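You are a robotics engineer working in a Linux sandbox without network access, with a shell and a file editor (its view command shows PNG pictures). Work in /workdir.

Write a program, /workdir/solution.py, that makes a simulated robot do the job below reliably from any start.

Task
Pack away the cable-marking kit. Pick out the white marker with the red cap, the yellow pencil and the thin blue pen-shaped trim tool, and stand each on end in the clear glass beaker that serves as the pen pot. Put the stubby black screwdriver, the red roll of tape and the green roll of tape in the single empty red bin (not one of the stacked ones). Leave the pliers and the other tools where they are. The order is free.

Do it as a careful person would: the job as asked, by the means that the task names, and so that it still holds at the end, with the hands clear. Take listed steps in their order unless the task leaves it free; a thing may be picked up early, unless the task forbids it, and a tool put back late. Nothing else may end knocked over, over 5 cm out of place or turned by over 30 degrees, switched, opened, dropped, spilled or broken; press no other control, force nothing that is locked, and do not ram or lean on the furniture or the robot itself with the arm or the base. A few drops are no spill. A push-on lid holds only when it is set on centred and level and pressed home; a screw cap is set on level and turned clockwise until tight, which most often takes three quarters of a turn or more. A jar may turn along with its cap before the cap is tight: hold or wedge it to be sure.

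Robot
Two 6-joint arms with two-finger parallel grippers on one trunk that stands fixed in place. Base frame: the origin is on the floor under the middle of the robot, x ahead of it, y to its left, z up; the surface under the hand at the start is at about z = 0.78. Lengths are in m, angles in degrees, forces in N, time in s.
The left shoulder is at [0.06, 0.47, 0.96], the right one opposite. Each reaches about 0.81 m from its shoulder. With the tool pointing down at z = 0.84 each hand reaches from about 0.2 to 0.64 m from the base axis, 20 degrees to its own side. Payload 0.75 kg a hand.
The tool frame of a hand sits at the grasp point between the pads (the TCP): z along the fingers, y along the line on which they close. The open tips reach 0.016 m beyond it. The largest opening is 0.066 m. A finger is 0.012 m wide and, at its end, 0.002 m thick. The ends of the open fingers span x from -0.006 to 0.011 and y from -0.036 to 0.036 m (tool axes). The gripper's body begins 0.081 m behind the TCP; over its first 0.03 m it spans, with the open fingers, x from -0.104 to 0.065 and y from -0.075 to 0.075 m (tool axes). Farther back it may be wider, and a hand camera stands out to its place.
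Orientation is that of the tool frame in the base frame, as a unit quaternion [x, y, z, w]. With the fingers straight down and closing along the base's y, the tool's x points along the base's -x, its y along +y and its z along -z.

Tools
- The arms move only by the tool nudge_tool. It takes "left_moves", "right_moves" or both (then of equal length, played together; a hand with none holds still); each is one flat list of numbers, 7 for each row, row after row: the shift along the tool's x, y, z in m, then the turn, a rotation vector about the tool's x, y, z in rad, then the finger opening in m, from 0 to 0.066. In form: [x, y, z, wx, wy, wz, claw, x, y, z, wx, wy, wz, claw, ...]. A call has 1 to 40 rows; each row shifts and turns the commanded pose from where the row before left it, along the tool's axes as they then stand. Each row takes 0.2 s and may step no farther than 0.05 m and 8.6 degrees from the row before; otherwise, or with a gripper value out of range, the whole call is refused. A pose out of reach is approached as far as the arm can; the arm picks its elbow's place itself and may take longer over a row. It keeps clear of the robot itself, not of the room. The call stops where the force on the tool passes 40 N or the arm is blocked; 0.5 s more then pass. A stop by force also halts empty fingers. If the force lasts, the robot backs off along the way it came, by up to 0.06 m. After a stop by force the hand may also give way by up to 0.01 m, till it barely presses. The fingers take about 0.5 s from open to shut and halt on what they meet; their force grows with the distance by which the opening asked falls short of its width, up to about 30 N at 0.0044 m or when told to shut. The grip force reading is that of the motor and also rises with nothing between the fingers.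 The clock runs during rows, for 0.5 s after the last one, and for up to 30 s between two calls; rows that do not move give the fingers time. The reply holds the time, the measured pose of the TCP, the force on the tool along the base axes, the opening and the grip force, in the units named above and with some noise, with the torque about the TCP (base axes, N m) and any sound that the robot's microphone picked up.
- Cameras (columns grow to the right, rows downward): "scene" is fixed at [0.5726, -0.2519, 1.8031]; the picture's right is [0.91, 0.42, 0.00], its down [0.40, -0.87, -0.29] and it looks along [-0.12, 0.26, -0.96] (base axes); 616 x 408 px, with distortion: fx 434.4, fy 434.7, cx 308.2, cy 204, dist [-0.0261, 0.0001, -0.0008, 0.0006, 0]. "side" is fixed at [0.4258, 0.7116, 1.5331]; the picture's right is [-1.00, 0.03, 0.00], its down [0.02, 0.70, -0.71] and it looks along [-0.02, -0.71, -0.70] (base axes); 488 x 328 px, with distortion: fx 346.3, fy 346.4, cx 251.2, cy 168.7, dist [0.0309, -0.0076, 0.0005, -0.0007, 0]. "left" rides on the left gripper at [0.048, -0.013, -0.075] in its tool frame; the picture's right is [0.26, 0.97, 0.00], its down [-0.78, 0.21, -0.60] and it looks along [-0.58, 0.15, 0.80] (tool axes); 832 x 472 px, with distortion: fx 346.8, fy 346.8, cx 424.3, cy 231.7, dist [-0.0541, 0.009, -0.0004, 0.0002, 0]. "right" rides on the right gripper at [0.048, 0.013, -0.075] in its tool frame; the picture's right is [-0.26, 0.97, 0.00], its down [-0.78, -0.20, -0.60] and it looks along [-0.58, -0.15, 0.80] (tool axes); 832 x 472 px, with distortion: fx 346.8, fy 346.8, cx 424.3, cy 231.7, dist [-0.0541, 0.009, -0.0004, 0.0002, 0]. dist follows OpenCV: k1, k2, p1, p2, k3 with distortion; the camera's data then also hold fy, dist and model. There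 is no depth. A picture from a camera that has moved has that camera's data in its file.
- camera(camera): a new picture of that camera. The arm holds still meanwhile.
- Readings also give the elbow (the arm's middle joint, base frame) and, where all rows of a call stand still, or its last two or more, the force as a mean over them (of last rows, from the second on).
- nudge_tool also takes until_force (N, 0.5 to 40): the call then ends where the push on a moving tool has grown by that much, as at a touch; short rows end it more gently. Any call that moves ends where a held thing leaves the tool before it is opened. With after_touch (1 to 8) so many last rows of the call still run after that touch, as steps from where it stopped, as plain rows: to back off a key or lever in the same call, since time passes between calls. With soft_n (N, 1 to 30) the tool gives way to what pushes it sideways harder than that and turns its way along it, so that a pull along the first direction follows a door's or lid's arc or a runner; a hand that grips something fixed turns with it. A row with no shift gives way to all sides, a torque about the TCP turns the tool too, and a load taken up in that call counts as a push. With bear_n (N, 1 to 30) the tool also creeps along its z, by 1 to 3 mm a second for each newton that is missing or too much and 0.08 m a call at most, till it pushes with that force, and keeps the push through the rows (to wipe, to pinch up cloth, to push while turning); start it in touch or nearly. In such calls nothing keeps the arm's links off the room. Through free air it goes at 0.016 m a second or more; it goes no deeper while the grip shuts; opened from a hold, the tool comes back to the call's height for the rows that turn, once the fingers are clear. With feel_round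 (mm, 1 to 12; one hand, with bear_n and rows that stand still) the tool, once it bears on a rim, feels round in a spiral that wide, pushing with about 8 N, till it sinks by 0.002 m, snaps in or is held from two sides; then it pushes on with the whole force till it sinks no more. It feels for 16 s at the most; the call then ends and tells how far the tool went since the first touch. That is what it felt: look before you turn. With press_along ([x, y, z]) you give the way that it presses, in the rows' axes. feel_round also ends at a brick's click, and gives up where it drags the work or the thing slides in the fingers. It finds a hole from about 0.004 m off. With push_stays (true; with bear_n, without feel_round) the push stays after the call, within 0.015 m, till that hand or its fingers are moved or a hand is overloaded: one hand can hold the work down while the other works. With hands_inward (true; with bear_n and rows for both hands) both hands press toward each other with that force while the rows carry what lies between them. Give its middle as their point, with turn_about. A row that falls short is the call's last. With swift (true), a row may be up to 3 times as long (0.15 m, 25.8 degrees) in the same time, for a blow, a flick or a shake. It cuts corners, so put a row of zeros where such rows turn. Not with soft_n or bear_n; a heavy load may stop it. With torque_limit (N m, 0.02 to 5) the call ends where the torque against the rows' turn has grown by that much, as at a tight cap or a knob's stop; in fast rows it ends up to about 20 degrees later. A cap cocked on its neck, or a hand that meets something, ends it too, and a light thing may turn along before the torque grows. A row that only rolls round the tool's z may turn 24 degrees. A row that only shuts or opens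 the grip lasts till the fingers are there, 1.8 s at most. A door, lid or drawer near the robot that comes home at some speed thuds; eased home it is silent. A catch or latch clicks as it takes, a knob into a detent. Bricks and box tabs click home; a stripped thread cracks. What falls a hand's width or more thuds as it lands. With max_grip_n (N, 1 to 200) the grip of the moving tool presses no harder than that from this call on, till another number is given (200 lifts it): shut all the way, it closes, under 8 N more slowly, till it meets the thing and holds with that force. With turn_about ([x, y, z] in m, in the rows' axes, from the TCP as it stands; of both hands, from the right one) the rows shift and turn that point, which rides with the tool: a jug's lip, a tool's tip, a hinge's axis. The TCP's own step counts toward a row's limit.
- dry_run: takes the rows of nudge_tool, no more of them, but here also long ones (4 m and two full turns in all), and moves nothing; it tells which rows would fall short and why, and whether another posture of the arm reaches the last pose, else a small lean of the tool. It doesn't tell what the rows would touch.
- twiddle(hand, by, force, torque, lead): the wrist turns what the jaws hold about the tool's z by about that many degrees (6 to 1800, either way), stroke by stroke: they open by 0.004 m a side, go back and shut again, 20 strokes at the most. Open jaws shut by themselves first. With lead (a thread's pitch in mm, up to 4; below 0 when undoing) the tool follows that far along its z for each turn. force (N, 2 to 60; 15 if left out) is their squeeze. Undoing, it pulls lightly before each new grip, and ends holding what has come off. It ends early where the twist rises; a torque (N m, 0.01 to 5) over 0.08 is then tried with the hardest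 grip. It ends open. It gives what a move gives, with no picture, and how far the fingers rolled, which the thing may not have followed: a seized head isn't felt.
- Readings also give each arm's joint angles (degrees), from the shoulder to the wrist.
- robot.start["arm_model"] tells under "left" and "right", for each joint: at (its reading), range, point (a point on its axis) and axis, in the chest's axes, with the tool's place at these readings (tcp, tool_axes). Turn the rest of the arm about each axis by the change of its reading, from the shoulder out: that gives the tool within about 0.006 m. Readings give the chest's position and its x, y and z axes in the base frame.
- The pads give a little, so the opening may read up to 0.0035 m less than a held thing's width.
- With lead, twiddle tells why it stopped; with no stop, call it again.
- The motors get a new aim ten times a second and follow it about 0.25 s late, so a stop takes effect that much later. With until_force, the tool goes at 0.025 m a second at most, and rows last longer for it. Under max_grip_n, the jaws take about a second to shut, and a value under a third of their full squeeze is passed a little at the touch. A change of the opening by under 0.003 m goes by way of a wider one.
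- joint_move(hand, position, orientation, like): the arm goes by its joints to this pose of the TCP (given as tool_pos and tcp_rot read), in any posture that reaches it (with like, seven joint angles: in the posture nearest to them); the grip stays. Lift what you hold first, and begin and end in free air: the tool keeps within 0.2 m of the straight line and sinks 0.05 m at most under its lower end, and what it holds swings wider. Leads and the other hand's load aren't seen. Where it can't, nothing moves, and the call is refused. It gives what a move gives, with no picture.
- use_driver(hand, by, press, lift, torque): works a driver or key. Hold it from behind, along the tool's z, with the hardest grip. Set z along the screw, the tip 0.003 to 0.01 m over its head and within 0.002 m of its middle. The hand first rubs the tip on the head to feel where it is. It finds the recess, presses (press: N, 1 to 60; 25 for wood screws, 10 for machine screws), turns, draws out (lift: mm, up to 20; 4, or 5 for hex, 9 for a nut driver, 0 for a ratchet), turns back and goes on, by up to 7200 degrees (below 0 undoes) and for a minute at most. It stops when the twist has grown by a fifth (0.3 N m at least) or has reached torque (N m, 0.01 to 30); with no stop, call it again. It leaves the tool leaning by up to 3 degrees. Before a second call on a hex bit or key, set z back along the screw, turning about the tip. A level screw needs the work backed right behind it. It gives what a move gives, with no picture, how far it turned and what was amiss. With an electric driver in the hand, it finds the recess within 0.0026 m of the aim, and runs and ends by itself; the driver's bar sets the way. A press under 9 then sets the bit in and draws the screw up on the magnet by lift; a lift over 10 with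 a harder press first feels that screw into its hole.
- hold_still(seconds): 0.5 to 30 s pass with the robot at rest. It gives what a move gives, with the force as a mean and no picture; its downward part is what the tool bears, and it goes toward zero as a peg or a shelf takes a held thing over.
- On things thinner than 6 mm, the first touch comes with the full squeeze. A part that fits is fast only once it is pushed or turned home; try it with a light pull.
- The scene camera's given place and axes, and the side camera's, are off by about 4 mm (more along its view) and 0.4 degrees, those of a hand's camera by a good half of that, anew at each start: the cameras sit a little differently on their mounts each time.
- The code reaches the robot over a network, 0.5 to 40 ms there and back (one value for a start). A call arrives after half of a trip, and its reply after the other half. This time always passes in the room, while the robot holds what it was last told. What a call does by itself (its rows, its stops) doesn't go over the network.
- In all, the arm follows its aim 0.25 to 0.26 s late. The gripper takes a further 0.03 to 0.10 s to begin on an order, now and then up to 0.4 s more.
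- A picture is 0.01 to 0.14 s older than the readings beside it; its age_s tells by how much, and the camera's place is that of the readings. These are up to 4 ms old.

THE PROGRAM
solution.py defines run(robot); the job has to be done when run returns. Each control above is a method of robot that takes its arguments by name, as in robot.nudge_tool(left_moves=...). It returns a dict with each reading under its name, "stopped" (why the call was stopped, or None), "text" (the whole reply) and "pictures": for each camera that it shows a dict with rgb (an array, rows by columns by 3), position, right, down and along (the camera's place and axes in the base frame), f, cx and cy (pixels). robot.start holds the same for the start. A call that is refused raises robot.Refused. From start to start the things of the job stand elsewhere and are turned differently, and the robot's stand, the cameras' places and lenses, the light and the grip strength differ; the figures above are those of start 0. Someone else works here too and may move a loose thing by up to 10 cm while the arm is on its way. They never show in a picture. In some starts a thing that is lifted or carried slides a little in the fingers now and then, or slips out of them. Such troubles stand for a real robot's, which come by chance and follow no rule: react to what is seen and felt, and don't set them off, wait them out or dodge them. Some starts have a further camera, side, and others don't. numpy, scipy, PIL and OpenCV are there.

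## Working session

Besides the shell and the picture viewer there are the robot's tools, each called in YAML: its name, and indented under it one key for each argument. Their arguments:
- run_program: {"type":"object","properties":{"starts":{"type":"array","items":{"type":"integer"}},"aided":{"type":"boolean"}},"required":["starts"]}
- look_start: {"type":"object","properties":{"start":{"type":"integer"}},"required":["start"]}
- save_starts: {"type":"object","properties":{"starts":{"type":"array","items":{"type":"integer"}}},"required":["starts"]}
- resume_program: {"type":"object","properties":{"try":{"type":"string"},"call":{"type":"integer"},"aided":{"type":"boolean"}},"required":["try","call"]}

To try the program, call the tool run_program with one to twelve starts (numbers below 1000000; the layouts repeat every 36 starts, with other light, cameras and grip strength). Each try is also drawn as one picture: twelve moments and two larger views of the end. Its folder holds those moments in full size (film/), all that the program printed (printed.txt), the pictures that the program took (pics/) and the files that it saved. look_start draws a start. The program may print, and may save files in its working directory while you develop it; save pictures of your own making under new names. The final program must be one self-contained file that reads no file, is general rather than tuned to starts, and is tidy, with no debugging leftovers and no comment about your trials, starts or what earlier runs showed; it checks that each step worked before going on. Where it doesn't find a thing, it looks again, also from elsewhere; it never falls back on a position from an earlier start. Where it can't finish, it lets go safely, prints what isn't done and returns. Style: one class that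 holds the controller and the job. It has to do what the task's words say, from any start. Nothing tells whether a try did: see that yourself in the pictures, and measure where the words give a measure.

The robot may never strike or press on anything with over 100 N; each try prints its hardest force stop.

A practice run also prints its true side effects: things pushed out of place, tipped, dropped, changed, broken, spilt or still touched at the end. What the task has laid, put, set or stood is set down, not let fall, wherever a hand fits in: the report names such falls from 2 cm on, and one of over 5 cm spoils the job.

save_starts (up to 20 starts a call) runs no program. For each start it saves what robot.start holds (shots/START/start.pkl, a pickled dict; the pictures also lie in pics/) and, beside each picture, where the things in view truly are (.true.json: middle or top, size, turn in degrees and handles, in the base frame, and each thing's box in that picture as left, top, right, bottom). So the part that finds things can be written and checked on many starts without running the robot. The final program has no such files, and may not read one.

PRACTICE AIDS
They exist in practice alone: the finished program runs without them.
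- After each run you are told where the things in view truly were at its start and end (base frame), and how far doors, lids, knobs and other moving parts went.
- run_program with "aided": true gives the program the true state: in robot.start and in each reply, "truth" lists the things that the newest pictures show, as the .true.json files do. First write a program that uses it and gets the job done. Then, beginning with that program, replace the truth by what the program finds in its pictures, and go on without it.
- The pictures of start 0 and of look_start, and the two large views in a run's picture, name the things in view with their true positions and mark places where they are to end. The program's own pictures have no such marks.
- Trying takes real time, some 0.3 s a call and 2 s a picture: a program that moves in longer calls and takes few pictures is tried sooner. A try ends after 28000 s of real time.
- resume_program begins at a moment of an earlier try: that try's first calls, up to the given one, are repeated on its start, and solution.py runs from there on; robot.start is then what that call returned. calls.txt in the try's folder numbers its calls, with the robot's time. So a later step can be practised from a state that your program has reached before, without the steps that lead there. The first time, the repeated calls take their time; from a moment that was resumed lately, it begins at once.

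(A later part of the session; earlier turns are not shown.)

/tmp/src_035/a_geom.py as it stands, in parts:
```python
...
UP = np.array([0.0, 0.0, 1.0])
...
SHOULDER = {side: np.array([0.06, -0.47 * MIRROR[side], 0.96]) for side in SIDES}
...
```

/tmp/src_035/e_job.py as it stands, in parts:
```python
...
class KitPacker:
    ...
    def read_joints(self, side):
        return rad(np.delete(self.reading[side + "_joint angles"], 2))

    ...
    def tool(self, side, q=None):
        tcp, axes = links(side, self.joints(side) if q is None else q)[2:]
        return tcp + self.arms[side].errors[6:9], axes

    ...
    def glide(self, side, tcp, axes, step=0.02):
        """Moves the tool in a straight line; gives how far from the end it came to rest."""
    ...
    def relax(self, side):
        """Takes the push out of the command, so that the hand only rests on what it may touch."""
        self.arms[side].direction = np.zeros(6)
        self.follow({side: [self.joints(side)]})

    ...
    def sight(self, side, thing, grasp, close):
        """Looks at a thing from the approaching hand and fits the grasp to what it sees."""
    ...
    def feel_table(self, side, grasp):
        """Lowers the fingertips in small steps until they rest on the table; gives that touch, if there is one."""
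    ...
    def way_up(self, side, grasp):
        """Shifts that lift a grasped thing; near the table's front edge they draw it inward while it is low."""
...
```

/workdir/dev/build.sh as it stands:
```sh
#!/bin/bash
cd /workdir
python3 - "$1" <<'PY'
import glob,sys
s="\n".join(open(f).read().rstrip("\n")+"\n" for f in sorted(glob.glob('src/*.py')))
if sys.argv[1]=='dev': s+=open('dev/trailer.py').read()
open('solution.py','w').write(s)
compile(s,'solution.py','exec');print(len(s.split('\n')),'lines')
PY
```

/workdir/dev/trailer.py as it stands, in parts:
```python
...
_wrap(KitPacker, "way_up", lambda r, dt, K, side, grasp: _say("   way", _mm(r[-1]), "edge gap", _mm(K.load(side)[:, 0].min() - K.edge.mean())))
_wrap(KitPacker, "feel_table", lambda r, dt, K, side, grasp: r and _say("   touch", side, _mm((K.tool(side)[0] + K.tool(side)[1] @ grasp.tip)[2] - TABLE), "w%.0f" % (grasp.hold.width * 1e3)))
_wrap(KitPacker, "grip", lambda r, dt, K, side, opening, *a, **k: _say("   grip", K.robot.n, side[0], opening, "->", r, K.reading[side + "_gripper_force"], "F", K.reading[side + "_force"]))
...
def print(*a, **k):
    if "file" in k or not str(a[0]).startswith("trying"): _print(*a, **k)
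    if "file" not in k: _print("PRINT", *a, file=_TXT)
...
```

View /tmp/v210.png

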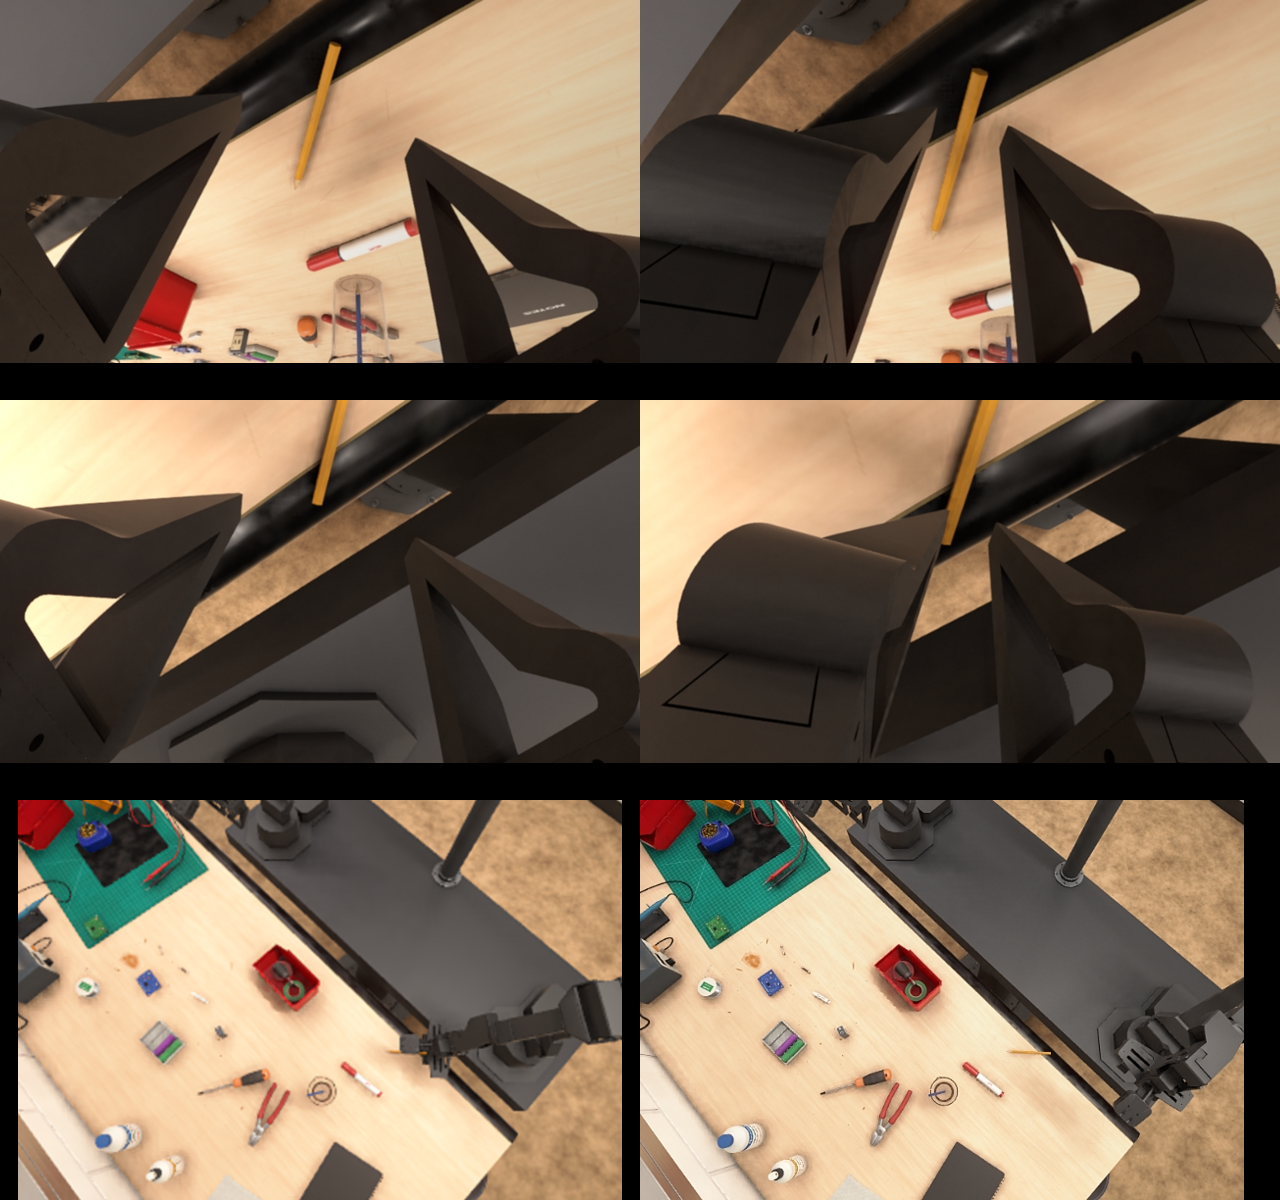

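```bash
cd /workdir && dev/build.sh dev && sed -n 1,200p src/e_job.py
```

```text
1870 lines

# ---------------------------------------------------------------- the job

HOMES = {"green tape": "bin", "red tape": "bin", "screwdriver": "bin",
         "trim tool": "beaker", "pencil": "beaker", "marker": "beaker"}
MIDDLE = np.array([0.5, 0.0, TABLE])
FAINT, FOUND, SURE, PLAIN = 0.42, 0.58, 0.72, 0.8
NEAR, AROUND, ANYWHERE = 0.012, 0.13, 0.55
LOOKOUTS = ([35, 2, 99, 0, 79, 0], [37, 6, 97, 0, 58, -77], [34, 12, 91, -16, 50, -119],
            [25, 10, 90, 15, 70, 60], [20, 5, 95, 0, 75, -30])
JOINT_STEPS = np.array([0.065, 0.055, 0.07, 0.12, 0.1, 0.13])
ERROR_SPREAD = np.array([0.04, 0.007, 0.007, 0.06, 0.06, 0.06, 0.01, 0.01, 0.005, 0.0025, 0.002, 0.003] + [0.004] * 3)


class KitPacker:
    """Moves the arms, keeps track of the things and does the job."""

    def __init__(self, robot):
        self.robot, self.reading = robot, robot.start
        self.things = {name: Record(name=name, shape=shape, place="unknown", axes=np.eye(3), origin=MIDDLE,
                                    level=TABLE, relays=0, misses=0, searches=0, failed=[])
                       for name, shape in SHAPES.items()}
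        self.wood_tones = dict.fromkeys(SIDES + ("scene",), np.array([0.15, 0.2, 5.3]))
        self.reference = self.edge = self.shelf = self.bare = self.clutter = self.plan = None
        self.arms = {side: Record(command=self.read_joints(side), direction=np.zeros(6), opening=OPEN, load=None,
                                  hold=None, errors=np.zeros(15), sightings=[], touches=[], camera=None)
                     for side in SIDES}

    # ------------------------------------------------------------ where the arms are

    def read_joints(self, side):
        return rad(np.delete(self.reading[side + "_joint angles"], 2))

    def joints(self, side):
        return self.read_joints(side) + self.arms[side].errors[:6]

    def tool(self, side, q=None):
        tcp, axes = links(side, self.joints(side) if q is None else q)[2:]
        return tcp + self.arms[side].errors[6:9], axes

    def solve(self, side, tcp, axes, near=None):
        return joints_for(side, tcp - self.arms[side].errors[6:9], axes, near)

    def hand(self, side, q=None):
        tcp, axes = self.tool(side, q)
        return placed(hand_spheres(side, self.arms[side].opening), axes, tcp)

    def load(self, side, q=None):
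        arm, (tcp, axes) = self.arms[side], self.tool(side, q)
        if arm.load is None:
            return np.zeros((0, 4))
        return placed(arm.load.shape.spheres, axes @ arm.hold.axes, tcp + axes @ arm.hold.origin)

    def limbs(self, side):
        elbow, wrist = links(side, self.joints(side))[:2]
        line = np.vstack([np.linspace(SHOULDER[side], elbow, 10), np.linspace(elbow, wrist, 10)])
        return np.c_[line, np.full(len(line), 0.045)]

    def true_camera(self, side, sighting, errors):
        """Place and axes of a hand camera, from what the motors say and the arm's errors."""
        read_tcp, read_axes = links(side, sighting.q)[2:]
        tcp, axes = links(side, sighting.q + errors[:6])[2:]
        position = tcp + errors[6:9] + axes @ ((sighting.position - read_tcp) @ read_axes + errors[9:12])
        return position, sighting.axes @ read_axes @ (axes @ turn(errors[12:])).T

    def calibrate(self, side):
        """Fits the arm's joint offsets and its camera's mount to the matched pictures and the touches of the table."""
        arm = self.arms[side]
        sightings = arm.sightings[:3] + arm.sightings[3:][-9:]
        weights = []
        for sighting in sightings:
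            slack = np.repeat([0.0005, 0.002] if sighting is sightings[-1] else [0.0012, 0.004], 3)
            spread = np.linalg.inv(sighting.match.information) + np.diag(slack ** 2)
            weights.append(np.linalg.cholesky(np.linalg.inv(spread)).T)

        def misfit(errors):
            rows = [errors / ERROR_SPREAD]
            for sighting, weight in zip(sightings, weights):
                position, axes = self.true_camera(side, sighting, errors)
                spin = axes.T @ sighting.match.axes
                shift = position + spin @ (sighting.pivot - sighting.match.position) - sighting.pivot
                rows.append(weight @ np.r_[shift, turn_of(spin)])
            for touch in arm.touches:
                tcp, axes = links(side, touch.q + errors[:6])[2:]
                rows.append([((tcp + errors[6:9] + axes @ touch.tip)[2] - TABLE) / 0.0012])
            return np.concatenate(rows)

        arm.errors = least_squares(misfit, arm.errors, x_scale=ERROR_SPREAD, loss="soft_l1", f_scale=2.0,
                                   max_nfev=12).x

    # ------------------------------------------------------------ moving

    def rows_for(self, side, path):
        """Rows that lead the soft joints along a path, commanding ahead of their lag."""
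        arm, last, rows = self.arms[side], self.read_joints(side), []
        tcp, axes = links(side, arm.command)[2:]
        arm.command = joints_for(side, tcp, axes, last)
        for q in path:
            q = q - arm.errors[:6]
            arm.direction = np.clip(arm.direction + (q - last) / rad(0.06), -1, 1)
            command, last = q - joint_lag(side, q, arm.direction), q
            end, end_axes = links(side, command)[2:]
            parts = int(max(np.linalg.norm(end - tcp) / 0.046, angle_between(axes, end_axes) / 0.14)) + 1
            for step in np.linspace(arm.command, command, parts + 1)[1:]:
                end, end_axes = links(side, step)[2:]
                rows.append([*((end - tcp) @ axes), *turn_of(axes.T @ end_axes), arm.opening])
                tcp, axes = end, end_axes
            arm.command = command
        return rows

    def play(self, rows):
        """Sends rows to one or both arms."""
        count = max(map(len, rows.values()))
        for side in rows:
            rows[side] += [[0] * 6 + [self.arms[side].opening]] * (count - len(rows[side]))
        for first in range(0, count, 40):
            moves = {side + "_moves": np.ravel(rows[side][first:first + 40]).tolist() for side in rows}
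            try:
                self.reading = self.robot.nudge_tool(**moves)
            except self.robot.Refused as refusal:
                raise Trouble(str(refusal)) from refusal
            if self.reading["stopped"] or "out of reach" in self.reading["text"]:
                raise Trouble(self.reading["stopped"] or "the arm fell short")

    def follow(self, paths):
        """Leads arms along joint paths and checks that they arrive."""
        self.play({side: self.rows_for(side, path) for side, path in paths.items()})
        for side, path in paths.items():
            goal, goal_axes = self.tool(side, path[-1])
            if np.linalg.norm(self.tool(side)[0] - goal) > 0.006:
                self.reading = self.robot.hold_still(seconds=0.6)
            tcp, axes = self.tool(side)
            if np.linalg.norm(tcp - goal) > 0.022 or angle_between(axes, goal_axes) > rad(5):
                raise Trouble(f"the {side} hand was held up")

    def sweep(self, waypoints):
        """Joint path through waypoints that slows down at each."""
        return [start + share * (end - start) for start, end in zip(waypoints, waypoints[1:])
                for share in eased(np.linalg.norm((end - start) / JOINT_STEPS, 4))]

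    def glide(self, side, tcp, axes, step=0.02):
        """Moves the tool in a straight line; gives how far from the end it came to rest."""
        q, (start, start_axes), path = self.joints(side), self.tool(side), []
        spin = turn_of(axes @ start_axes.T)
        for share in eased(max(np.linalg.norm(tcp - start) / step, np.linalg.norm(spin) / 0.08)):
            q = self.solve(side, start + share * (tcp - start), turn(share * spin) @ start_axes, q)
            if q is None or q[2] < rad(28):
                raise Trouble("the straight way is out of reach")
            path.append(q)
        self.follow({side: path})
        return np.linalg.norm(self.tool(side)[0] - tcp)

    def route(self, side, goal):
        """Joint path to a posture, lifted at the shoulder as far as it takes to clear everything."""
        start, obstacles = self.joints(side), self.obstacles()
        choices = []
        for lifts in sorted(product((0, 6, 13, 22), repeat=2), key=sum):
            vias = [q - rad([0, lift, 0, 0, 0, 0]) for q, lift in zip((start, goal), lifts) if lift]
            path = self.sweep([start, *vias, goal])
            gaps = []
            for q in [start, *path]:
                spheres = np.vstack([self.hand(side, q), self.load(side, q)])
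                gaps.append(min(clearance(obstacles, spheres), (spheres[:, 2] - spheres[:, 3]).min() - TABLE))
            if min(gaps) >= min(gaps[0], gaps[-1], 0.028) - 0.001:
                return path
            choices.append((min(gaps), path))
        return max(choices, key=lambda choice: choice[0])[1]

    def travel(self, side, tcp, axes):
        goal = self.solve(side, tcp, axes)
        if goal is None:
            raise Trouble("the place is out of reach")
        self.follow({side: self.route(side, goal)})

    def relax(self, side):
        """Takes the push out of the command, so that the hand only rests on what it may touch."""
        self.arms[side].direction = np.zeros(6)
        self.follow({side: [self.joints(side)]})

    def grip(self, side, opening):
        self.arms[side].opening = opening
        self.play({side: [[0] * 6 + [opening]] * 2})
        return self.reading[side + "_gripper_width"]

    def parking(self, side):
        return joints_for(side, np.array([0.22, -0.45 * MIRROR[side], 1.05]), pointing(0.0))

    def park(self, sides=SIDES):
        """Takes the hands out of the scene camera's way."""
        goals = {side: self.parking(side) + self.arms[side].errors[:6] for side in sides}
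        paths = {side: self.route(side, goal) for side, goal in goals.items()
                 if abs(goal - self.joints(side)).max() > rad(6)}
        if paths:
            self.follow(paths)

    def anchor(self, side, q):
        """Goes to motor angles by an absolute move, after which the commanded pose is known exactly."""
        tcp, axes = links(side, q)[2:]
        for _ in range(3):
            with suppress(self.robot.Refused):
```

run_program:
  starts: [210]

```text
start 210: the program ran to its end; ended at 289 s after 154 calls; force stops 0; side effects: none; picture: runs/036_start210/film.png
truly, at the start (base frame, m): marker pen middle [0.418, 0.246, 0.789], turned -83.0 degrees; lab beaker middle [0.519, 0.193, 0.827], turned 68.0 degrees; pencil middle [0.271, 0.286, 0.783], turned 43.0 degrees; trim tool middle [0.454, 0.047, 0.783], turned 71.0 degrees; stubby screwdriver middle [0.438, -0.292, 0.796], turned 88.0 degrees; stacking parts bin middle [0.369, -0.108, 0.82], turned 179.0 degrees; insulating tape middle [0.506, -0.17, 0.789], turned 152.0 degrees; insulating tape middle [0.624, 0.257, 0.789], turned 84.0 degrees; nine volt battery middle [0.61, -0.12, 0.804], turned -102.0 degrees; pliers middle [0.673, 0.128, 0.788], turned 18.0 degrees; power resistor middle [0.59, -0.25, 0.785], turned -75.0 degrees
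truly, at the end (base frame, m): marker pen middle [0.557, 0.205, 0.851], turned -32.0 degrees; lab beaker middle [0.57, 0.207, 0.827], turned 70.0 degrees; pencil middle [0.578, 0.224, 0.842], turned -32.0 degrees; trim tool middle [0.582, 0.212, 0.839], turned -45.0 degrees; stubby screwdriver middle [0.371, -0.109, 0.818], turned 86.0 degrees; stacking parts bin middle [0.369, -0.108, 0.82], turned 179.0 degrees; insulating tape middle [0.366, -0.135, 0.792], turned 161.0 degrees; insulating tape middle [0.379, -0.064, 0.792], turned -167.0 degrees; black test probe middle [0.43, -0.644, 0.79], turned -87.0 degrees; red test probe middle [0.43, -0.672, 0.79], turned -87.0 degrees; glass fuse middle [0.58, -0.45, 0.783], turned -20.0 degrees
truly, parts that move: spray button slides from 0 (shut) to 6 (open) mm: -0 at the start, -0 to -0 on the way, -0 at the end
```

```bash
cd /workdir && cat > solution.py <<'EOF'
def run(robot):
    s = robot.start
    print(s["text"][:900])
    for c in ("left", "scene", "side"):
        try: robot.camera(camera=c)
        except Exception as e: print(e)
EOF
grep -n -i "deck\|stand\b\|plinth\|ROBOT" src/*.py | head -20; sed -n 316,325p src/e_job.py; sed -n 425,462p src/e_job.py; sed -n 594,670p src/e_job.py; grep -n -A14 "PICK.*pencil" runs/036_start210/log.txt | cut -c1-170; grep "plan pencil" runs/036_start210/log.txt
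```

```text
src/c_vision.py:344:    """Marks as hidden what is dark within the outline of some spheres (x, y, z, radius) of the robot."""
src/d_plan.py:103:    """Ways to stand a held pen in the beaker: azimuth, lean, its foot's place, and its height over the floor.
src/e_job.py:18:    def __init__(self, robot):
src/e_job.py:19:        self.robot, self.reading = robot, robot.start
src/e_job.py:119:                self.reading = self.robot.nudge_tool(**moves)
src/e_job.py:120:            except self.robot.Refused as refusal:
src/e_job.py:131:                self.reading = self.robot.hold_still(seconds=0.6)
src/e_job.py:200:            with suppress(self.robot.Refused):
src/e_job.py:201:                self.reading = self.robot.joint_move(hand=side, position=tcp.tolist(),
src/e_job.py:213:        picture = self.robot.camera(camera=camera)["pictures"][camera]
src/e_job.py:801:            self.reading = self.robot.hold_still(seconds=0.5)
src/e_job.py:864:def run(robot):
src/e_job.py:865:    KitPacker(robot).work()
                                 + [spots[rim] + height * UP for height in np.arange(0.003, 0.045, 0.006)])

    def body(self, thing):
        return placed(thing.shape.points, thing.axes, thing.origin)

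    def obstacles(self, without=None):
        bodies = [self.body(thing) for thing in self.things.values()
                  if thing.place not in ("unknown", "hand") and thing.name != without]
        return cKDTree(np.vstack([self.clutter, *bodies]), balanced_tree=False, compact_nodes=False)

    # ------------------------------------------------------------ planning

    def strain(self, side, tcps, axes):
        """Cost of holding the tool at some places: a stretched elbow, a straight wrist or a joint's end."""
        worst, first = 0.0, None
        for tcp in tcps:
            q = self.solve(side, tcp, axes, first)
            if q is None:
                return 1000 * np.linalg.norm(tcp - HAND * axes[:, 2] - SHOULDER[side])
            first = q if first is None else first
            motor = q - self.arms[side].errors[:6]
            worst = max(worst, excess(rad(55), q[2], rad(11)) + excess(rad(39), q[2], rad(1.5))
                        + excess(rad(18), min(abs(q[4]), abs(motor[4])), rad(7))
                        + excess(np.maximum(LOWEST_JOINTS - motor, motor - HIGHEST_JOINTS).max(), 0, rad(1))
                        + (abs(q - first)[[3, 5]].max() / rad(35)) ** 2 + 0.1 * (q[3] ** 2 + q[5] ** 2 / 2))
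        return worst

    def hand_crowding(self, side, obstacles, opening, tcp, axes, shifts):
        model = hand_spheres(side, round(opening, 3))
        spheres = placed(model, axes, tcp)
        over_table = (spheres[:, 2] - spheres[:, 3])[model[:, 2] < -0.02].min() - TABLE
        return crowding(min(clearance(obstacles, spheres, shifts), over_table), 0.013)

    def grasp_cost(self, side, thing, grasp, obstacles, bound):
        shifts = np.array([0 * UP, grasp.rise, grasp.hover])
        cost = grasp.cost + self.strain(side, grasp.tcp + shifts, grasp.axes)
        if cost < bound:
            cost += self.hand_crowding(side, obstacles, grasp.opening, grasp.tcp, grasp.axes,
                                       [0 * UP, grasp.entry, *(shifts[1:] + grasp.entry) / 2])
        if cost < bound:
            shut = placed(hand_spheres(side, grasp.hold.width), grasp.axes, grasp.tcp)
            cost += excess(0.003, clearance(obstacles, shut), 0.0005)
        if cost < bound and not grasp.around:
            own = cKDTree(self.body(thing)[::2])
            fingers = placed(hand_spheres(side, grasp.opening), grasp.axes, grasp.tcp)
            cost += crowding(clearance(own, fingers, [0 * UP, 0.01 * UP]), 0.007)
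        return cost

    # ------------------------------------------------------------ steps

    def sight(self, side, thing, grasp, close):
        """Looks at a thing from the approaching hand and fits the grasp to what it sees."""
        keep_yaw, option = close or thing.shape.kind != "pen", grasp.option
        fit = self.fit_lying(thing, [self.look(side)], NEAR, keep_yaw)
        if thing.shape.kind == "pen" and fit.axes[:, 0] @ thing.axes[:, 0] < 0:
            other_end = thing.shape.grips[option.grip == thing.shape.grips[0]]
            option = changed(option, yaw=option.yaw + np.pi, grip=other_end)
        if self.note(thing, fit, FOUND):
            fitted = grasp_pose(thing, option)
            if (np.linalg.norm(fitted.tcp - grasp.tcp) < (0.008 if close else 0.022)
                    and angle_between(fitted.axes, grasp.axes) < rad(25)):
                return fitted
        raise Trouble(f"the {thing.name} is not where it was")

    def check_grip(self, side, thing, hold):
        if not -0.0045 < self.reading[side + "_gripper_width"] - hold.width < 0.009:
            raise Trouble(f"the {thing.name} is not between the fingers")

    def feel_table(self, side, grasp):
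        """Lowers the fingertips in small steps until they rest on the table; gives that touch, if there is one."""
        before = np.inf
        for depth in (0.0, 0.0025, 0.005, 0.0075, 0.01):
            if depth:
                self.glide(side, grasp.tcp - depth * UP, grasp.axes)
            height = self.tool(side)[0][2] - grasp.tcp[2]
            if height + depth > (0.0025 if before - height < 0.001 else 0.0045):
                self.relax(side)
                return Record(q=self.read_joints(side), tip=grasp.tip)
            before = height
        return None

    def way_up(self, side, grasp):
        """Shifts that lift a grasped thing; near the table's front edge they draw it inward while it is low."""
        load, obstacles, rise = self.load(side), self.obstacles(), grasp.rise
        spheres = np.vstack([self.hand(side), load])
        lack = 0.08 - max(0.0, (load[:, 0] - np.interp(load[:, 1], GRID[0, :, 1], self.edge)).min())
        wanted = min(0.012, clearance(obstacles, spheres, [0 * UP, rise]))
        for length, swing in product((lack, 0.6 * lack), rad([0, -35, 35])):
            way = [0.015 * UP, length * heading(swing) + 0.035 * UP, length * heading(swing) + rise]
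            passed = np.vstack([np.linspace(way[0], way[1], 8), np.linspace(way[1], way[2], 4)])
            if (length > 0.015 and clearance(obstacles, spheres, passed) >= wanted
                    and self.strain(side, grasp.tcp + way, grasp.axes) < POOR):
                return way
        return [rise]

    def pick(self, plan):
        """Comes down on a thing in two stages, looking at each, then grasps and lifts it."""
        side, thing, grasp = plan.side, plan.thing, plan.grasp
        arm = self.arms[side]
        arm.opening = OPEN
        self.travel(side, grasp.tcp + grasp.hover, grasp.axes)
        grasp = self.sight(side, thing, grasp, close=False)
        arm.opening = grasp.opening
        self.glide(side, grasp.tcp + grasp.entry, grasp.axes)
        grasp = self.sight(side, thing, grasp, close=True)
        if self.glide(side, grasp.tcp, grasp.axes, 0.008) > 0.009:
            raise Trouble(f"the fingers met something at the {thing.name}")
        touch = self.feel_table(side, grasp) if grasp.flat else None
        if touch and grasp.option.cant:
            # Canted fingers rise off the table as they close, so they are set down again when nearly shut.
            self.grip(side, grasp.hold.width + 0.004)
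            self.glide(side, self.tool(side)[0] - 0.003 * UP, grasp.axes)
        self.grip(side, 0.0)
        self.check_grip(side, thing, grasp.hold)
        if touch:
            arm.touches.append(touch)
            self.calibrate(side)
        tcp, axes = self.tool(side)
        grasp.hold.origin += (grasp.tcp - tcp) @ axes * [1, 0, 1]
        arm.load, arm.hold, thing.place = thing, grasp.hold, "hand"
        for shift in self.way_up(side, grasp):
            self.glide(side, grasp.tcp + shift, grasp.axes, 0.015)
            self.check_grip(side, thing, arm.hold)

    def drag(self, plan):
190:PICK t=182 n=101 pencil left > beaker
191-   glide 102 l to [237.  325.1 873.8] off [-0.2  0.8  0.7] 0.4 deg Fz 7.1 w 0.066 
192-   grain 103 False NONE 0.1s
193-   table pencil table 1 0.012 False 0.94 sh 1.00 [273.8 286.3 783. ] yaw 134  0.1s
194-   glide 104 l to [241.3 320.2 818.8] off [ 0.1 -0.8  0.7] 0.4 deg Fz 7.0 w 0.027 
195-   grain 105 False NONE 0.1s
196-   table pencil table 1 0.012 True 0.93 sh 1.00 [273.9 286.1 783. ] yaw 134  0.0s
197-   glide 106 l to [241.3 319.9 796.8] off [-0.3 -0.1  0.9] 0.4 deg Fz 6.7 w 0.027 
198-   glide 107 l to [241.3 319.9 794.3] off [-0.  -0.3  1. ] 0.2 deg Fz 15.4 w 0.0271 
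199-   glide 108 l to [241.3 319.9 791.8] off [ 0.1 -0.5  3.4] 0.4 deg Fz 36.0 w 0.027 
200-   relax 109 [241.4 319.4 795.5] [-0.3, 3.4, -4.9] 0.1
201-   touch left -1.0 w7
202-   grip 110 l 0.0 -> 0.0057 30.4 F [-1.5, 1.5, 0.0]
203-   way [80.  0. 77.] edge gap -17.2
204-   glide 111 l to [241.3 319.9 811.8] off [ 1.8 -0.5  1.6] 0.5 deg Fz -11.5 w 0.0057 HOLD 
  plan pencil beaker left 0.1+0.9 w7 p-8 c0 [ 0.798  0.225 -0.005  0.01   0.007] 1.5s
```

resume_program:
  try: "035_start210"
  call: 108

```text
start 210: the program ran to its end; ended at 197 s after 3 calls; force stops 1, the hardest at 46 N; side effects: none; picture: runs/037_start210/film.png
truly, at the start (base frame, m): marker pen middle [0.418, 0.246, 0.789], turned -83.0 degrees; lab beaker middle [0.519, 0.193, 0.827], turned 68.0 degrees; pencil middle [0.271, 0.286, 0.783], turned 43.0 degrees; trim tool middle [0.454, 0.047, 0.783], turned 71.0 degrees; stubby screwdriver middle [0.438, -0.292, 0.796], turned 88.0 degrees; stacking parts bin middle [0.369, -0.108, 0.82], turned 179.0 degrees; insulating tape middle [0.506, -0.17, 0.789], turned 152.0 degrees; insulating tape middle [0.624, 0.257, 0.789], turned 84.0 degrees; nine volt battery middle [0.61, -0.12, 0.804], turned -102.0 degrees; pliers middle [0.673, 0.128, 0.788], turned 18.0 degrees; power resistor middle [0.59, -0.25, 0.785], turned -75.0 degrees
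truly, at the end (base frame, m): marker pen middle [0.418, 0.246, 0.789], turned -83.0 degrees; lab beaker middle [0.519, 0.193, 0.827], turned 68.0 degrees; pencil middle [0.271, 0.286, 0.783], turned 43.0 degrees; trim tool middle [0.534, 0.187, 0.841], turned -121.0 degrees; stubby screwdriver middle [0.367, -0.11, 0.818], turned 88.0 degrees; stacking parts bin middle [0.369, -0.108, 0.82], turned 179.0 degrees; insulating tape middle [0.364, -0.136, 0.792], turned 162.0 degrees; insulating tape middle [0.379, -0.066, 0.792], turned -162.0 degrees; black test probe middle [0.43, -0.644, 0.79], turned -87.0 degrees; red test probe middle [0.43, -0.672, 0.79], turned -87.0 degrees; notebook middle [0.67, 0.41, 0.786], turned -77.0 degrees; glass fuse middle [0.58, -0.45, 0.783], turned -20.0 degrees
truly, parts that move: spray button slides from 0 (shut) to 6 (open) mm: -0 at the start, -0 to -0 on the way, -0 at the end
time_s: 197.0
left_tool_pos: [0.2398, 0.3146, 0.797]
left_tcp_rot: [0.411, 0.908, -0.028, 0.074]
left_force: [-3.3, 2.5, 7.4]
left_ft_torque: [-0.2, 0.09, -0.1]
left_gripper_width: 0.0272
left_gripper_force: 0.8
left_joint angles: [40.3, 1.1, 0.0, 150.8, 2.0, 19.2, -10.2]
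left_elbow: [0.1096, 0.4277, 1.2606]
right_tool_pos: [0.2192, -0.4519, 1.0491]
right_tcp_rot: [0.001, 1.0, 0.003, -0.001]
right_force: [2.8, 0.5, 2.6]
right_ft_torque: [-0.09, 0.39, 0.0]
right_gripper_width: 0.0659
right_gripper_force: 0.1
right_joint angles: [6.2, -38.3, 0.0, 125.2, 0.3, 93.2, 6.3]
right_elbow: [-0.0771, -0.4861, 1.2323]
left joints allow a turn about the tool's z of: [160.0, -180.0]
chest position: [-0.0003, -0.0002, 0.9601]
chest axes: [[1.0, 0.0, 0.0002], [0.0, 1.0, 0.0001], [-0.0002, -0.0001, 1.0]]
stops so far: 1, the hardest at 46 N
stopped in row 2 (left hand): the force on the tool passed its l
```

```bash
cd /workdir && cp /tmp/solution_035.py solution.py && cat > dev/touchf.py <<'EOF'
import glob,re,sys,numpy as np
rows=[]
for f in sorted(sum([glob.glob(f'runs/{b}_*/log.txt') for b in sys.argv[1:]],[])):
    L=open(f).read().split('\n')
    for i,l in enumerate(L):
        if l.startswith('   touch'):
            seq=[];j=i-2
            while L[j].startswith('   glide'):
                m=re.match(r'\s+glide (\d+) (\w) to \[(.*?)\] off \[(.*?)\] .* Fz (\S+)',L[j])
                to=np.array(m[3].split(),float);off=np.array(m[4].split(),float)
                seq.insert(0,(to,off[2],float(m[5])));side=m[2];j-=1
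            to=seq[0][0];r=np.hypot(to[0]-60,to[1]-(470 if side=='l' else -470))
            rows.append((r,f.split('/')[1],[(s[1],s[2]) for s in seq],l.split()[-1]))
rows.sort()
print(len(rows))
for lo,hi in ((0,260),(260,300),(300,350),(350,400),(400,450),(450,500),(500,600),(600,900)):
    F=[r[2][-1][1] for r in rows if lo<=r[0]<hi]
    if F: print(lo,hi,len(F),'Fz med %.0f max %.0f'%(np.median(F),max(F)))
for r in rows[:45]: print('%.0f'%r[0],r[1],r[3],r[2])
d=[b[1]-a[1] for r in rows for a,b in zip(r[2],r[2][1:]) if b[0]<0.6 and b[0]-a[0]<0.2]
print('free steps',len(d),np.percentile(d,[1,50,90,99,100]))
EOF
python3 dev/touchf.py 022 023 031 033 036
```

```text
107
0 260 2 Fz med 32 max 36
260 300 1 Fz med 21 max 21
300 350 7 Fz med 20 max 33
350 400 18 Fz med 18 max 26
400 450 19 Fz med 14 max 18
450 500 18 Fz med 13 max 16
500 600 35 Fz med 11 max 16
600 900 7 Fz med 10 max 12
226 023_start174 w7 [(np.float64(0.3), 7.6), (np.float64(2.6), 27.6)]
235 036_start210 w7 [(np.float64(0.9), 6.7), (np.float64(1.0), 15.4), (np.float64(3.4), 36.0)]
276 023_start175 w7 [(np.float64(1.2), 7.4), (np.float64(3.3), 21.2)]
313 023_start170 w7 [(np.float64(1.3), 7.2), (np.float64(1.2), 10.0), (np.float64(3.8), 20.0)]
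322 022_start164 w7 [(np.float64(-0.1), 13.8), (np.float64(2.4), 22.1), (np.float64(4.7), 32.8)]
333 023_start173 w7 [(np.float64(2.1), 12.9), (np.float64(4.7), 20.5)]
337 022_start166 w7 [(np.float64(-0.1), 6.0), (np.float64(2.5), 14.0), (np.float64(4.7), 20.0)]
338 023_start179 w7 [(np.float64(0.8), 17.7), (np.float64(3.5), 21.9)]
341 023_start178 w7 [(np.float64(1.7), 6.9), (np.float64(1.1), 11.8), (np.float64(3.6), 17.6)]
348 033_start185 w7 [(np.float64(0.6), 10.1), (np.float64(3.1), 18.2)]
352 022_start164 w7 [(np.float64(0.0), 5.3), (np.float64(1.0), 14.7), (np.float64(3.5), 16.1)]
355 023_start177 w7 [(np.float64(0.8), 7.2), (np.float64(1.5), 15.5), (np.float64(4.0), 20.4)]
358 023_start178 w7 [(np.float64(2.0), 7.4), (np.float64(1.1), 6.8), (np.float64(3.1), 13.4)]
358 022_start168 w7 [(np.float64(0.3), 14.0), (np.float64(3.1), 17.0)]
360 031_start1103 w7 [(np.float64(-0.0), 7.6), (np.float64(2.2), 18.9), (np.float64(4.7), 23.9)]
361 033_start191 w7 [(np.float64(1.2), 6.4), (np.float64(1.1), 6.8), (np.float64(2.4), 12.4), (np.float64(4.3), 18.9)]
368 022_start161 w7 [(np.float64(0.4), 6.5), (np.float64(2.4), 20.5), (np.float64(4.6), 26.0)]
371 033_start190 w7 [(np.float64(-0.0), 5.9), (np.float64(2.5), 14.1), (np.float64(5.0), 20.1)]
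383 031_start176 w7 [(np.float64(0.7), 6.8), (np.float64(1.4), 12.0), (np.float64(3.9), 15.6)]
383 031_start1063 w7 [(np.float64(0.1), 5.4), (np.float64(1.3), 10.2), (np.float64(3.4), 20.2)]
383 022_start169 w7 [(np.float64(1.1), 16.0), (np.float64(3.7), 16.5)]
387 033_start183 w7 [(np.float64(0.2), 10.7), (np.float64(2.7), 13.7)]
388 033_start189 w7 [(np.float64(1.3), 5.4), (np.float64(2.9), 15.2)]
388 031_start1027 w7 [(np.float64(-1.4), 6.0), (np.float64(1.3), 11.5), (np.float64(4.2), 20.9)]
392 022_start159 w7 [(np.float64(0.1), 10.1), (np.float64(2.2), 18.0), (np.float64(4.7), 20.3)]
394 022_start163 w7 [(np.float64(-0.8), 5.8), (np.float64(1.0), 11.3), (np.float64(3.5), 18.0)]
396 023_start172 w7 [(np.float64(1.0), 10.2), (np.float64(3.5), 16.8)]
398 022_start158 w7 [(np.float64(0.7), 10.6), (np.float64(3.3), 12.2)]
404 023_start176 w7 [(np.float64(0.8), 5.8), (np.float64(2.0), 9.7), (np.float64(4.2), 15.1)]
408 023_start176 w7 [(np.float64(1.6), 5.5), (np.float64(1.0), 5.9), (np.float64(3.6), 11.4)]
409 022_start162 w7 [(np.float64(-1.0), 4.7), (np.float64(-0.2), 5.5), (np.float64(1.7), 11.0), (np.float64(5.0), 17.1)]
410 023_start176 w7 [(np.float64(0.5), 5.6), (np.float64(0.6), 10.9), (np.float64(3.1), 13.3)]
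418 023_start180 w7 [(np.float64(2.7), 13.2), (np.float64(5.0), 16.4)]
421 023_start172 w7 [(np.float64(-0.5), 5.9), (np.float64(2.0), 14.1), (np.float64(4.5), 18.5)]
424 022_start160 w7 [(np.float64(1.4), 5.1), (np.float64(2.7), 11.3), (np.float64(5.2), 14.0)]
426 033_start185 w7 [(np.float64(-0.1), 5.5), (np.float64(2.0), 8.2), (np.float64(4.2), 13.9)]
426 031_start1016 w7 [(np.float64(0.7), 8.6), (np.float64(3.2), 12.9)]
427 023_start181 w7 [(np.float64(-0.8), 4.9), (np.float64(-0.5), 9.9), (np.float64(2.0), 13.7), (np.float64(4.5), 12.4)]
429 031_start1060 w7 [(np.float64(0.7), 5.4), (np.float64(2.5), 13.0)]
430 033_start188 w7 [(np.float64(-0.2), 5.8), (np.float64(0.8), 6.8), (np.float64(3.7), 13.7)]
430 031_start1033 w7 [(np.float64(1.5), 13.7), (np.float64(4.0), 17.1)]
430 033_start190 w7 [(np.float64(1.4), 12.3), (np.float64(4.0), 17.6)]
435 031_start1060 w7 [(np.float64(0.7), 5.1), (np.float64(2.0), 12.0), (np.float64(4.4), 14.1)]
437 022_start158 w7 [(np.float64(0.6), 5.4), (np.float64(2.7), 13.1)]
443 031_start1130 w7 [(np.float64(1.1), 9.3), (np.float64(3.8), 12.6)]
free steps 3 [-0.376  0.8    4.8    5.7    5.8  ]
```

```bash
cd /workdir && python3 - <<'EOF'
p='src/e_job.py'; s=open(p).read()
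old=s[s.index("    def feel_table(self"):s.index("    def way_up(")]
new='''    def feel_table(self, side, grasp, friction):
        """Lowers the fingertips in small steps until they rest on the table; gives that touch, if there is one.

        A folded arm is stiffer, so it takes finer steps. Friction is the upward force that is read in free air.
        """
        folded = np.linalg.norm((grasp.tcp - SHOULDER[side])[:2]) < 0.33
        step, before = 0.00125 if folded else 0.0025, np.inf
        for depth in np.arange(0.0, 0.011, step):
            if depth:
                self.glide(side, grasp.tcp - depth * UP, grasp.axes)
            height = self.tool(side)[0][2] - grasp.tcp[2]
            held_back = height + depth > (0.0025 if before - height < 0.4 * step else 0.0045)
            if held_back or self.reading[side + "_force"][2] > friction + 10:
                self.relax(side)
                return Record(q=self.read_joints(side), tip=grasp.tip)
            before = height
        return None

'''
s=s.replace(old,new)
a='''        grasp = self.sight(side, thing, grasp, close=True)
        if self.glide(side, grasp.tcp, grasp.axes, 0.008) > 0.009:'''
assert s.count(a)==1
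s=s.replace(a,'''        friction = self.reading[side + "_force"][2]
'''+a)
s=s.replace("self.feel_table(side, grasp) if","self.feel_table(side, grasp, friction) if")
open(p,'w').write(s)
p='dev/trailer.py'; s=open(p).read()
s=s.replace('"feel_table", lambda r, dt, K, side, grasp:','"feel_table", lambda r, dt, K, side, grasp, *a:')
open(p,'w').write(s)
EOF
grep -n "feel_table" src/*.py; dev/build.sh dev; sed -i 's/(s\[1\],s\[2\])/(float(s[1]),s[2])/' dev/touchf.py
```

```text
src/e_job.py:614:    def feel_table(self, side, grasp, friction):
src/e_job.py:659:        touch = self.feel_table(side, grasp, friction) if grasp.flat else None
1876 lines
```

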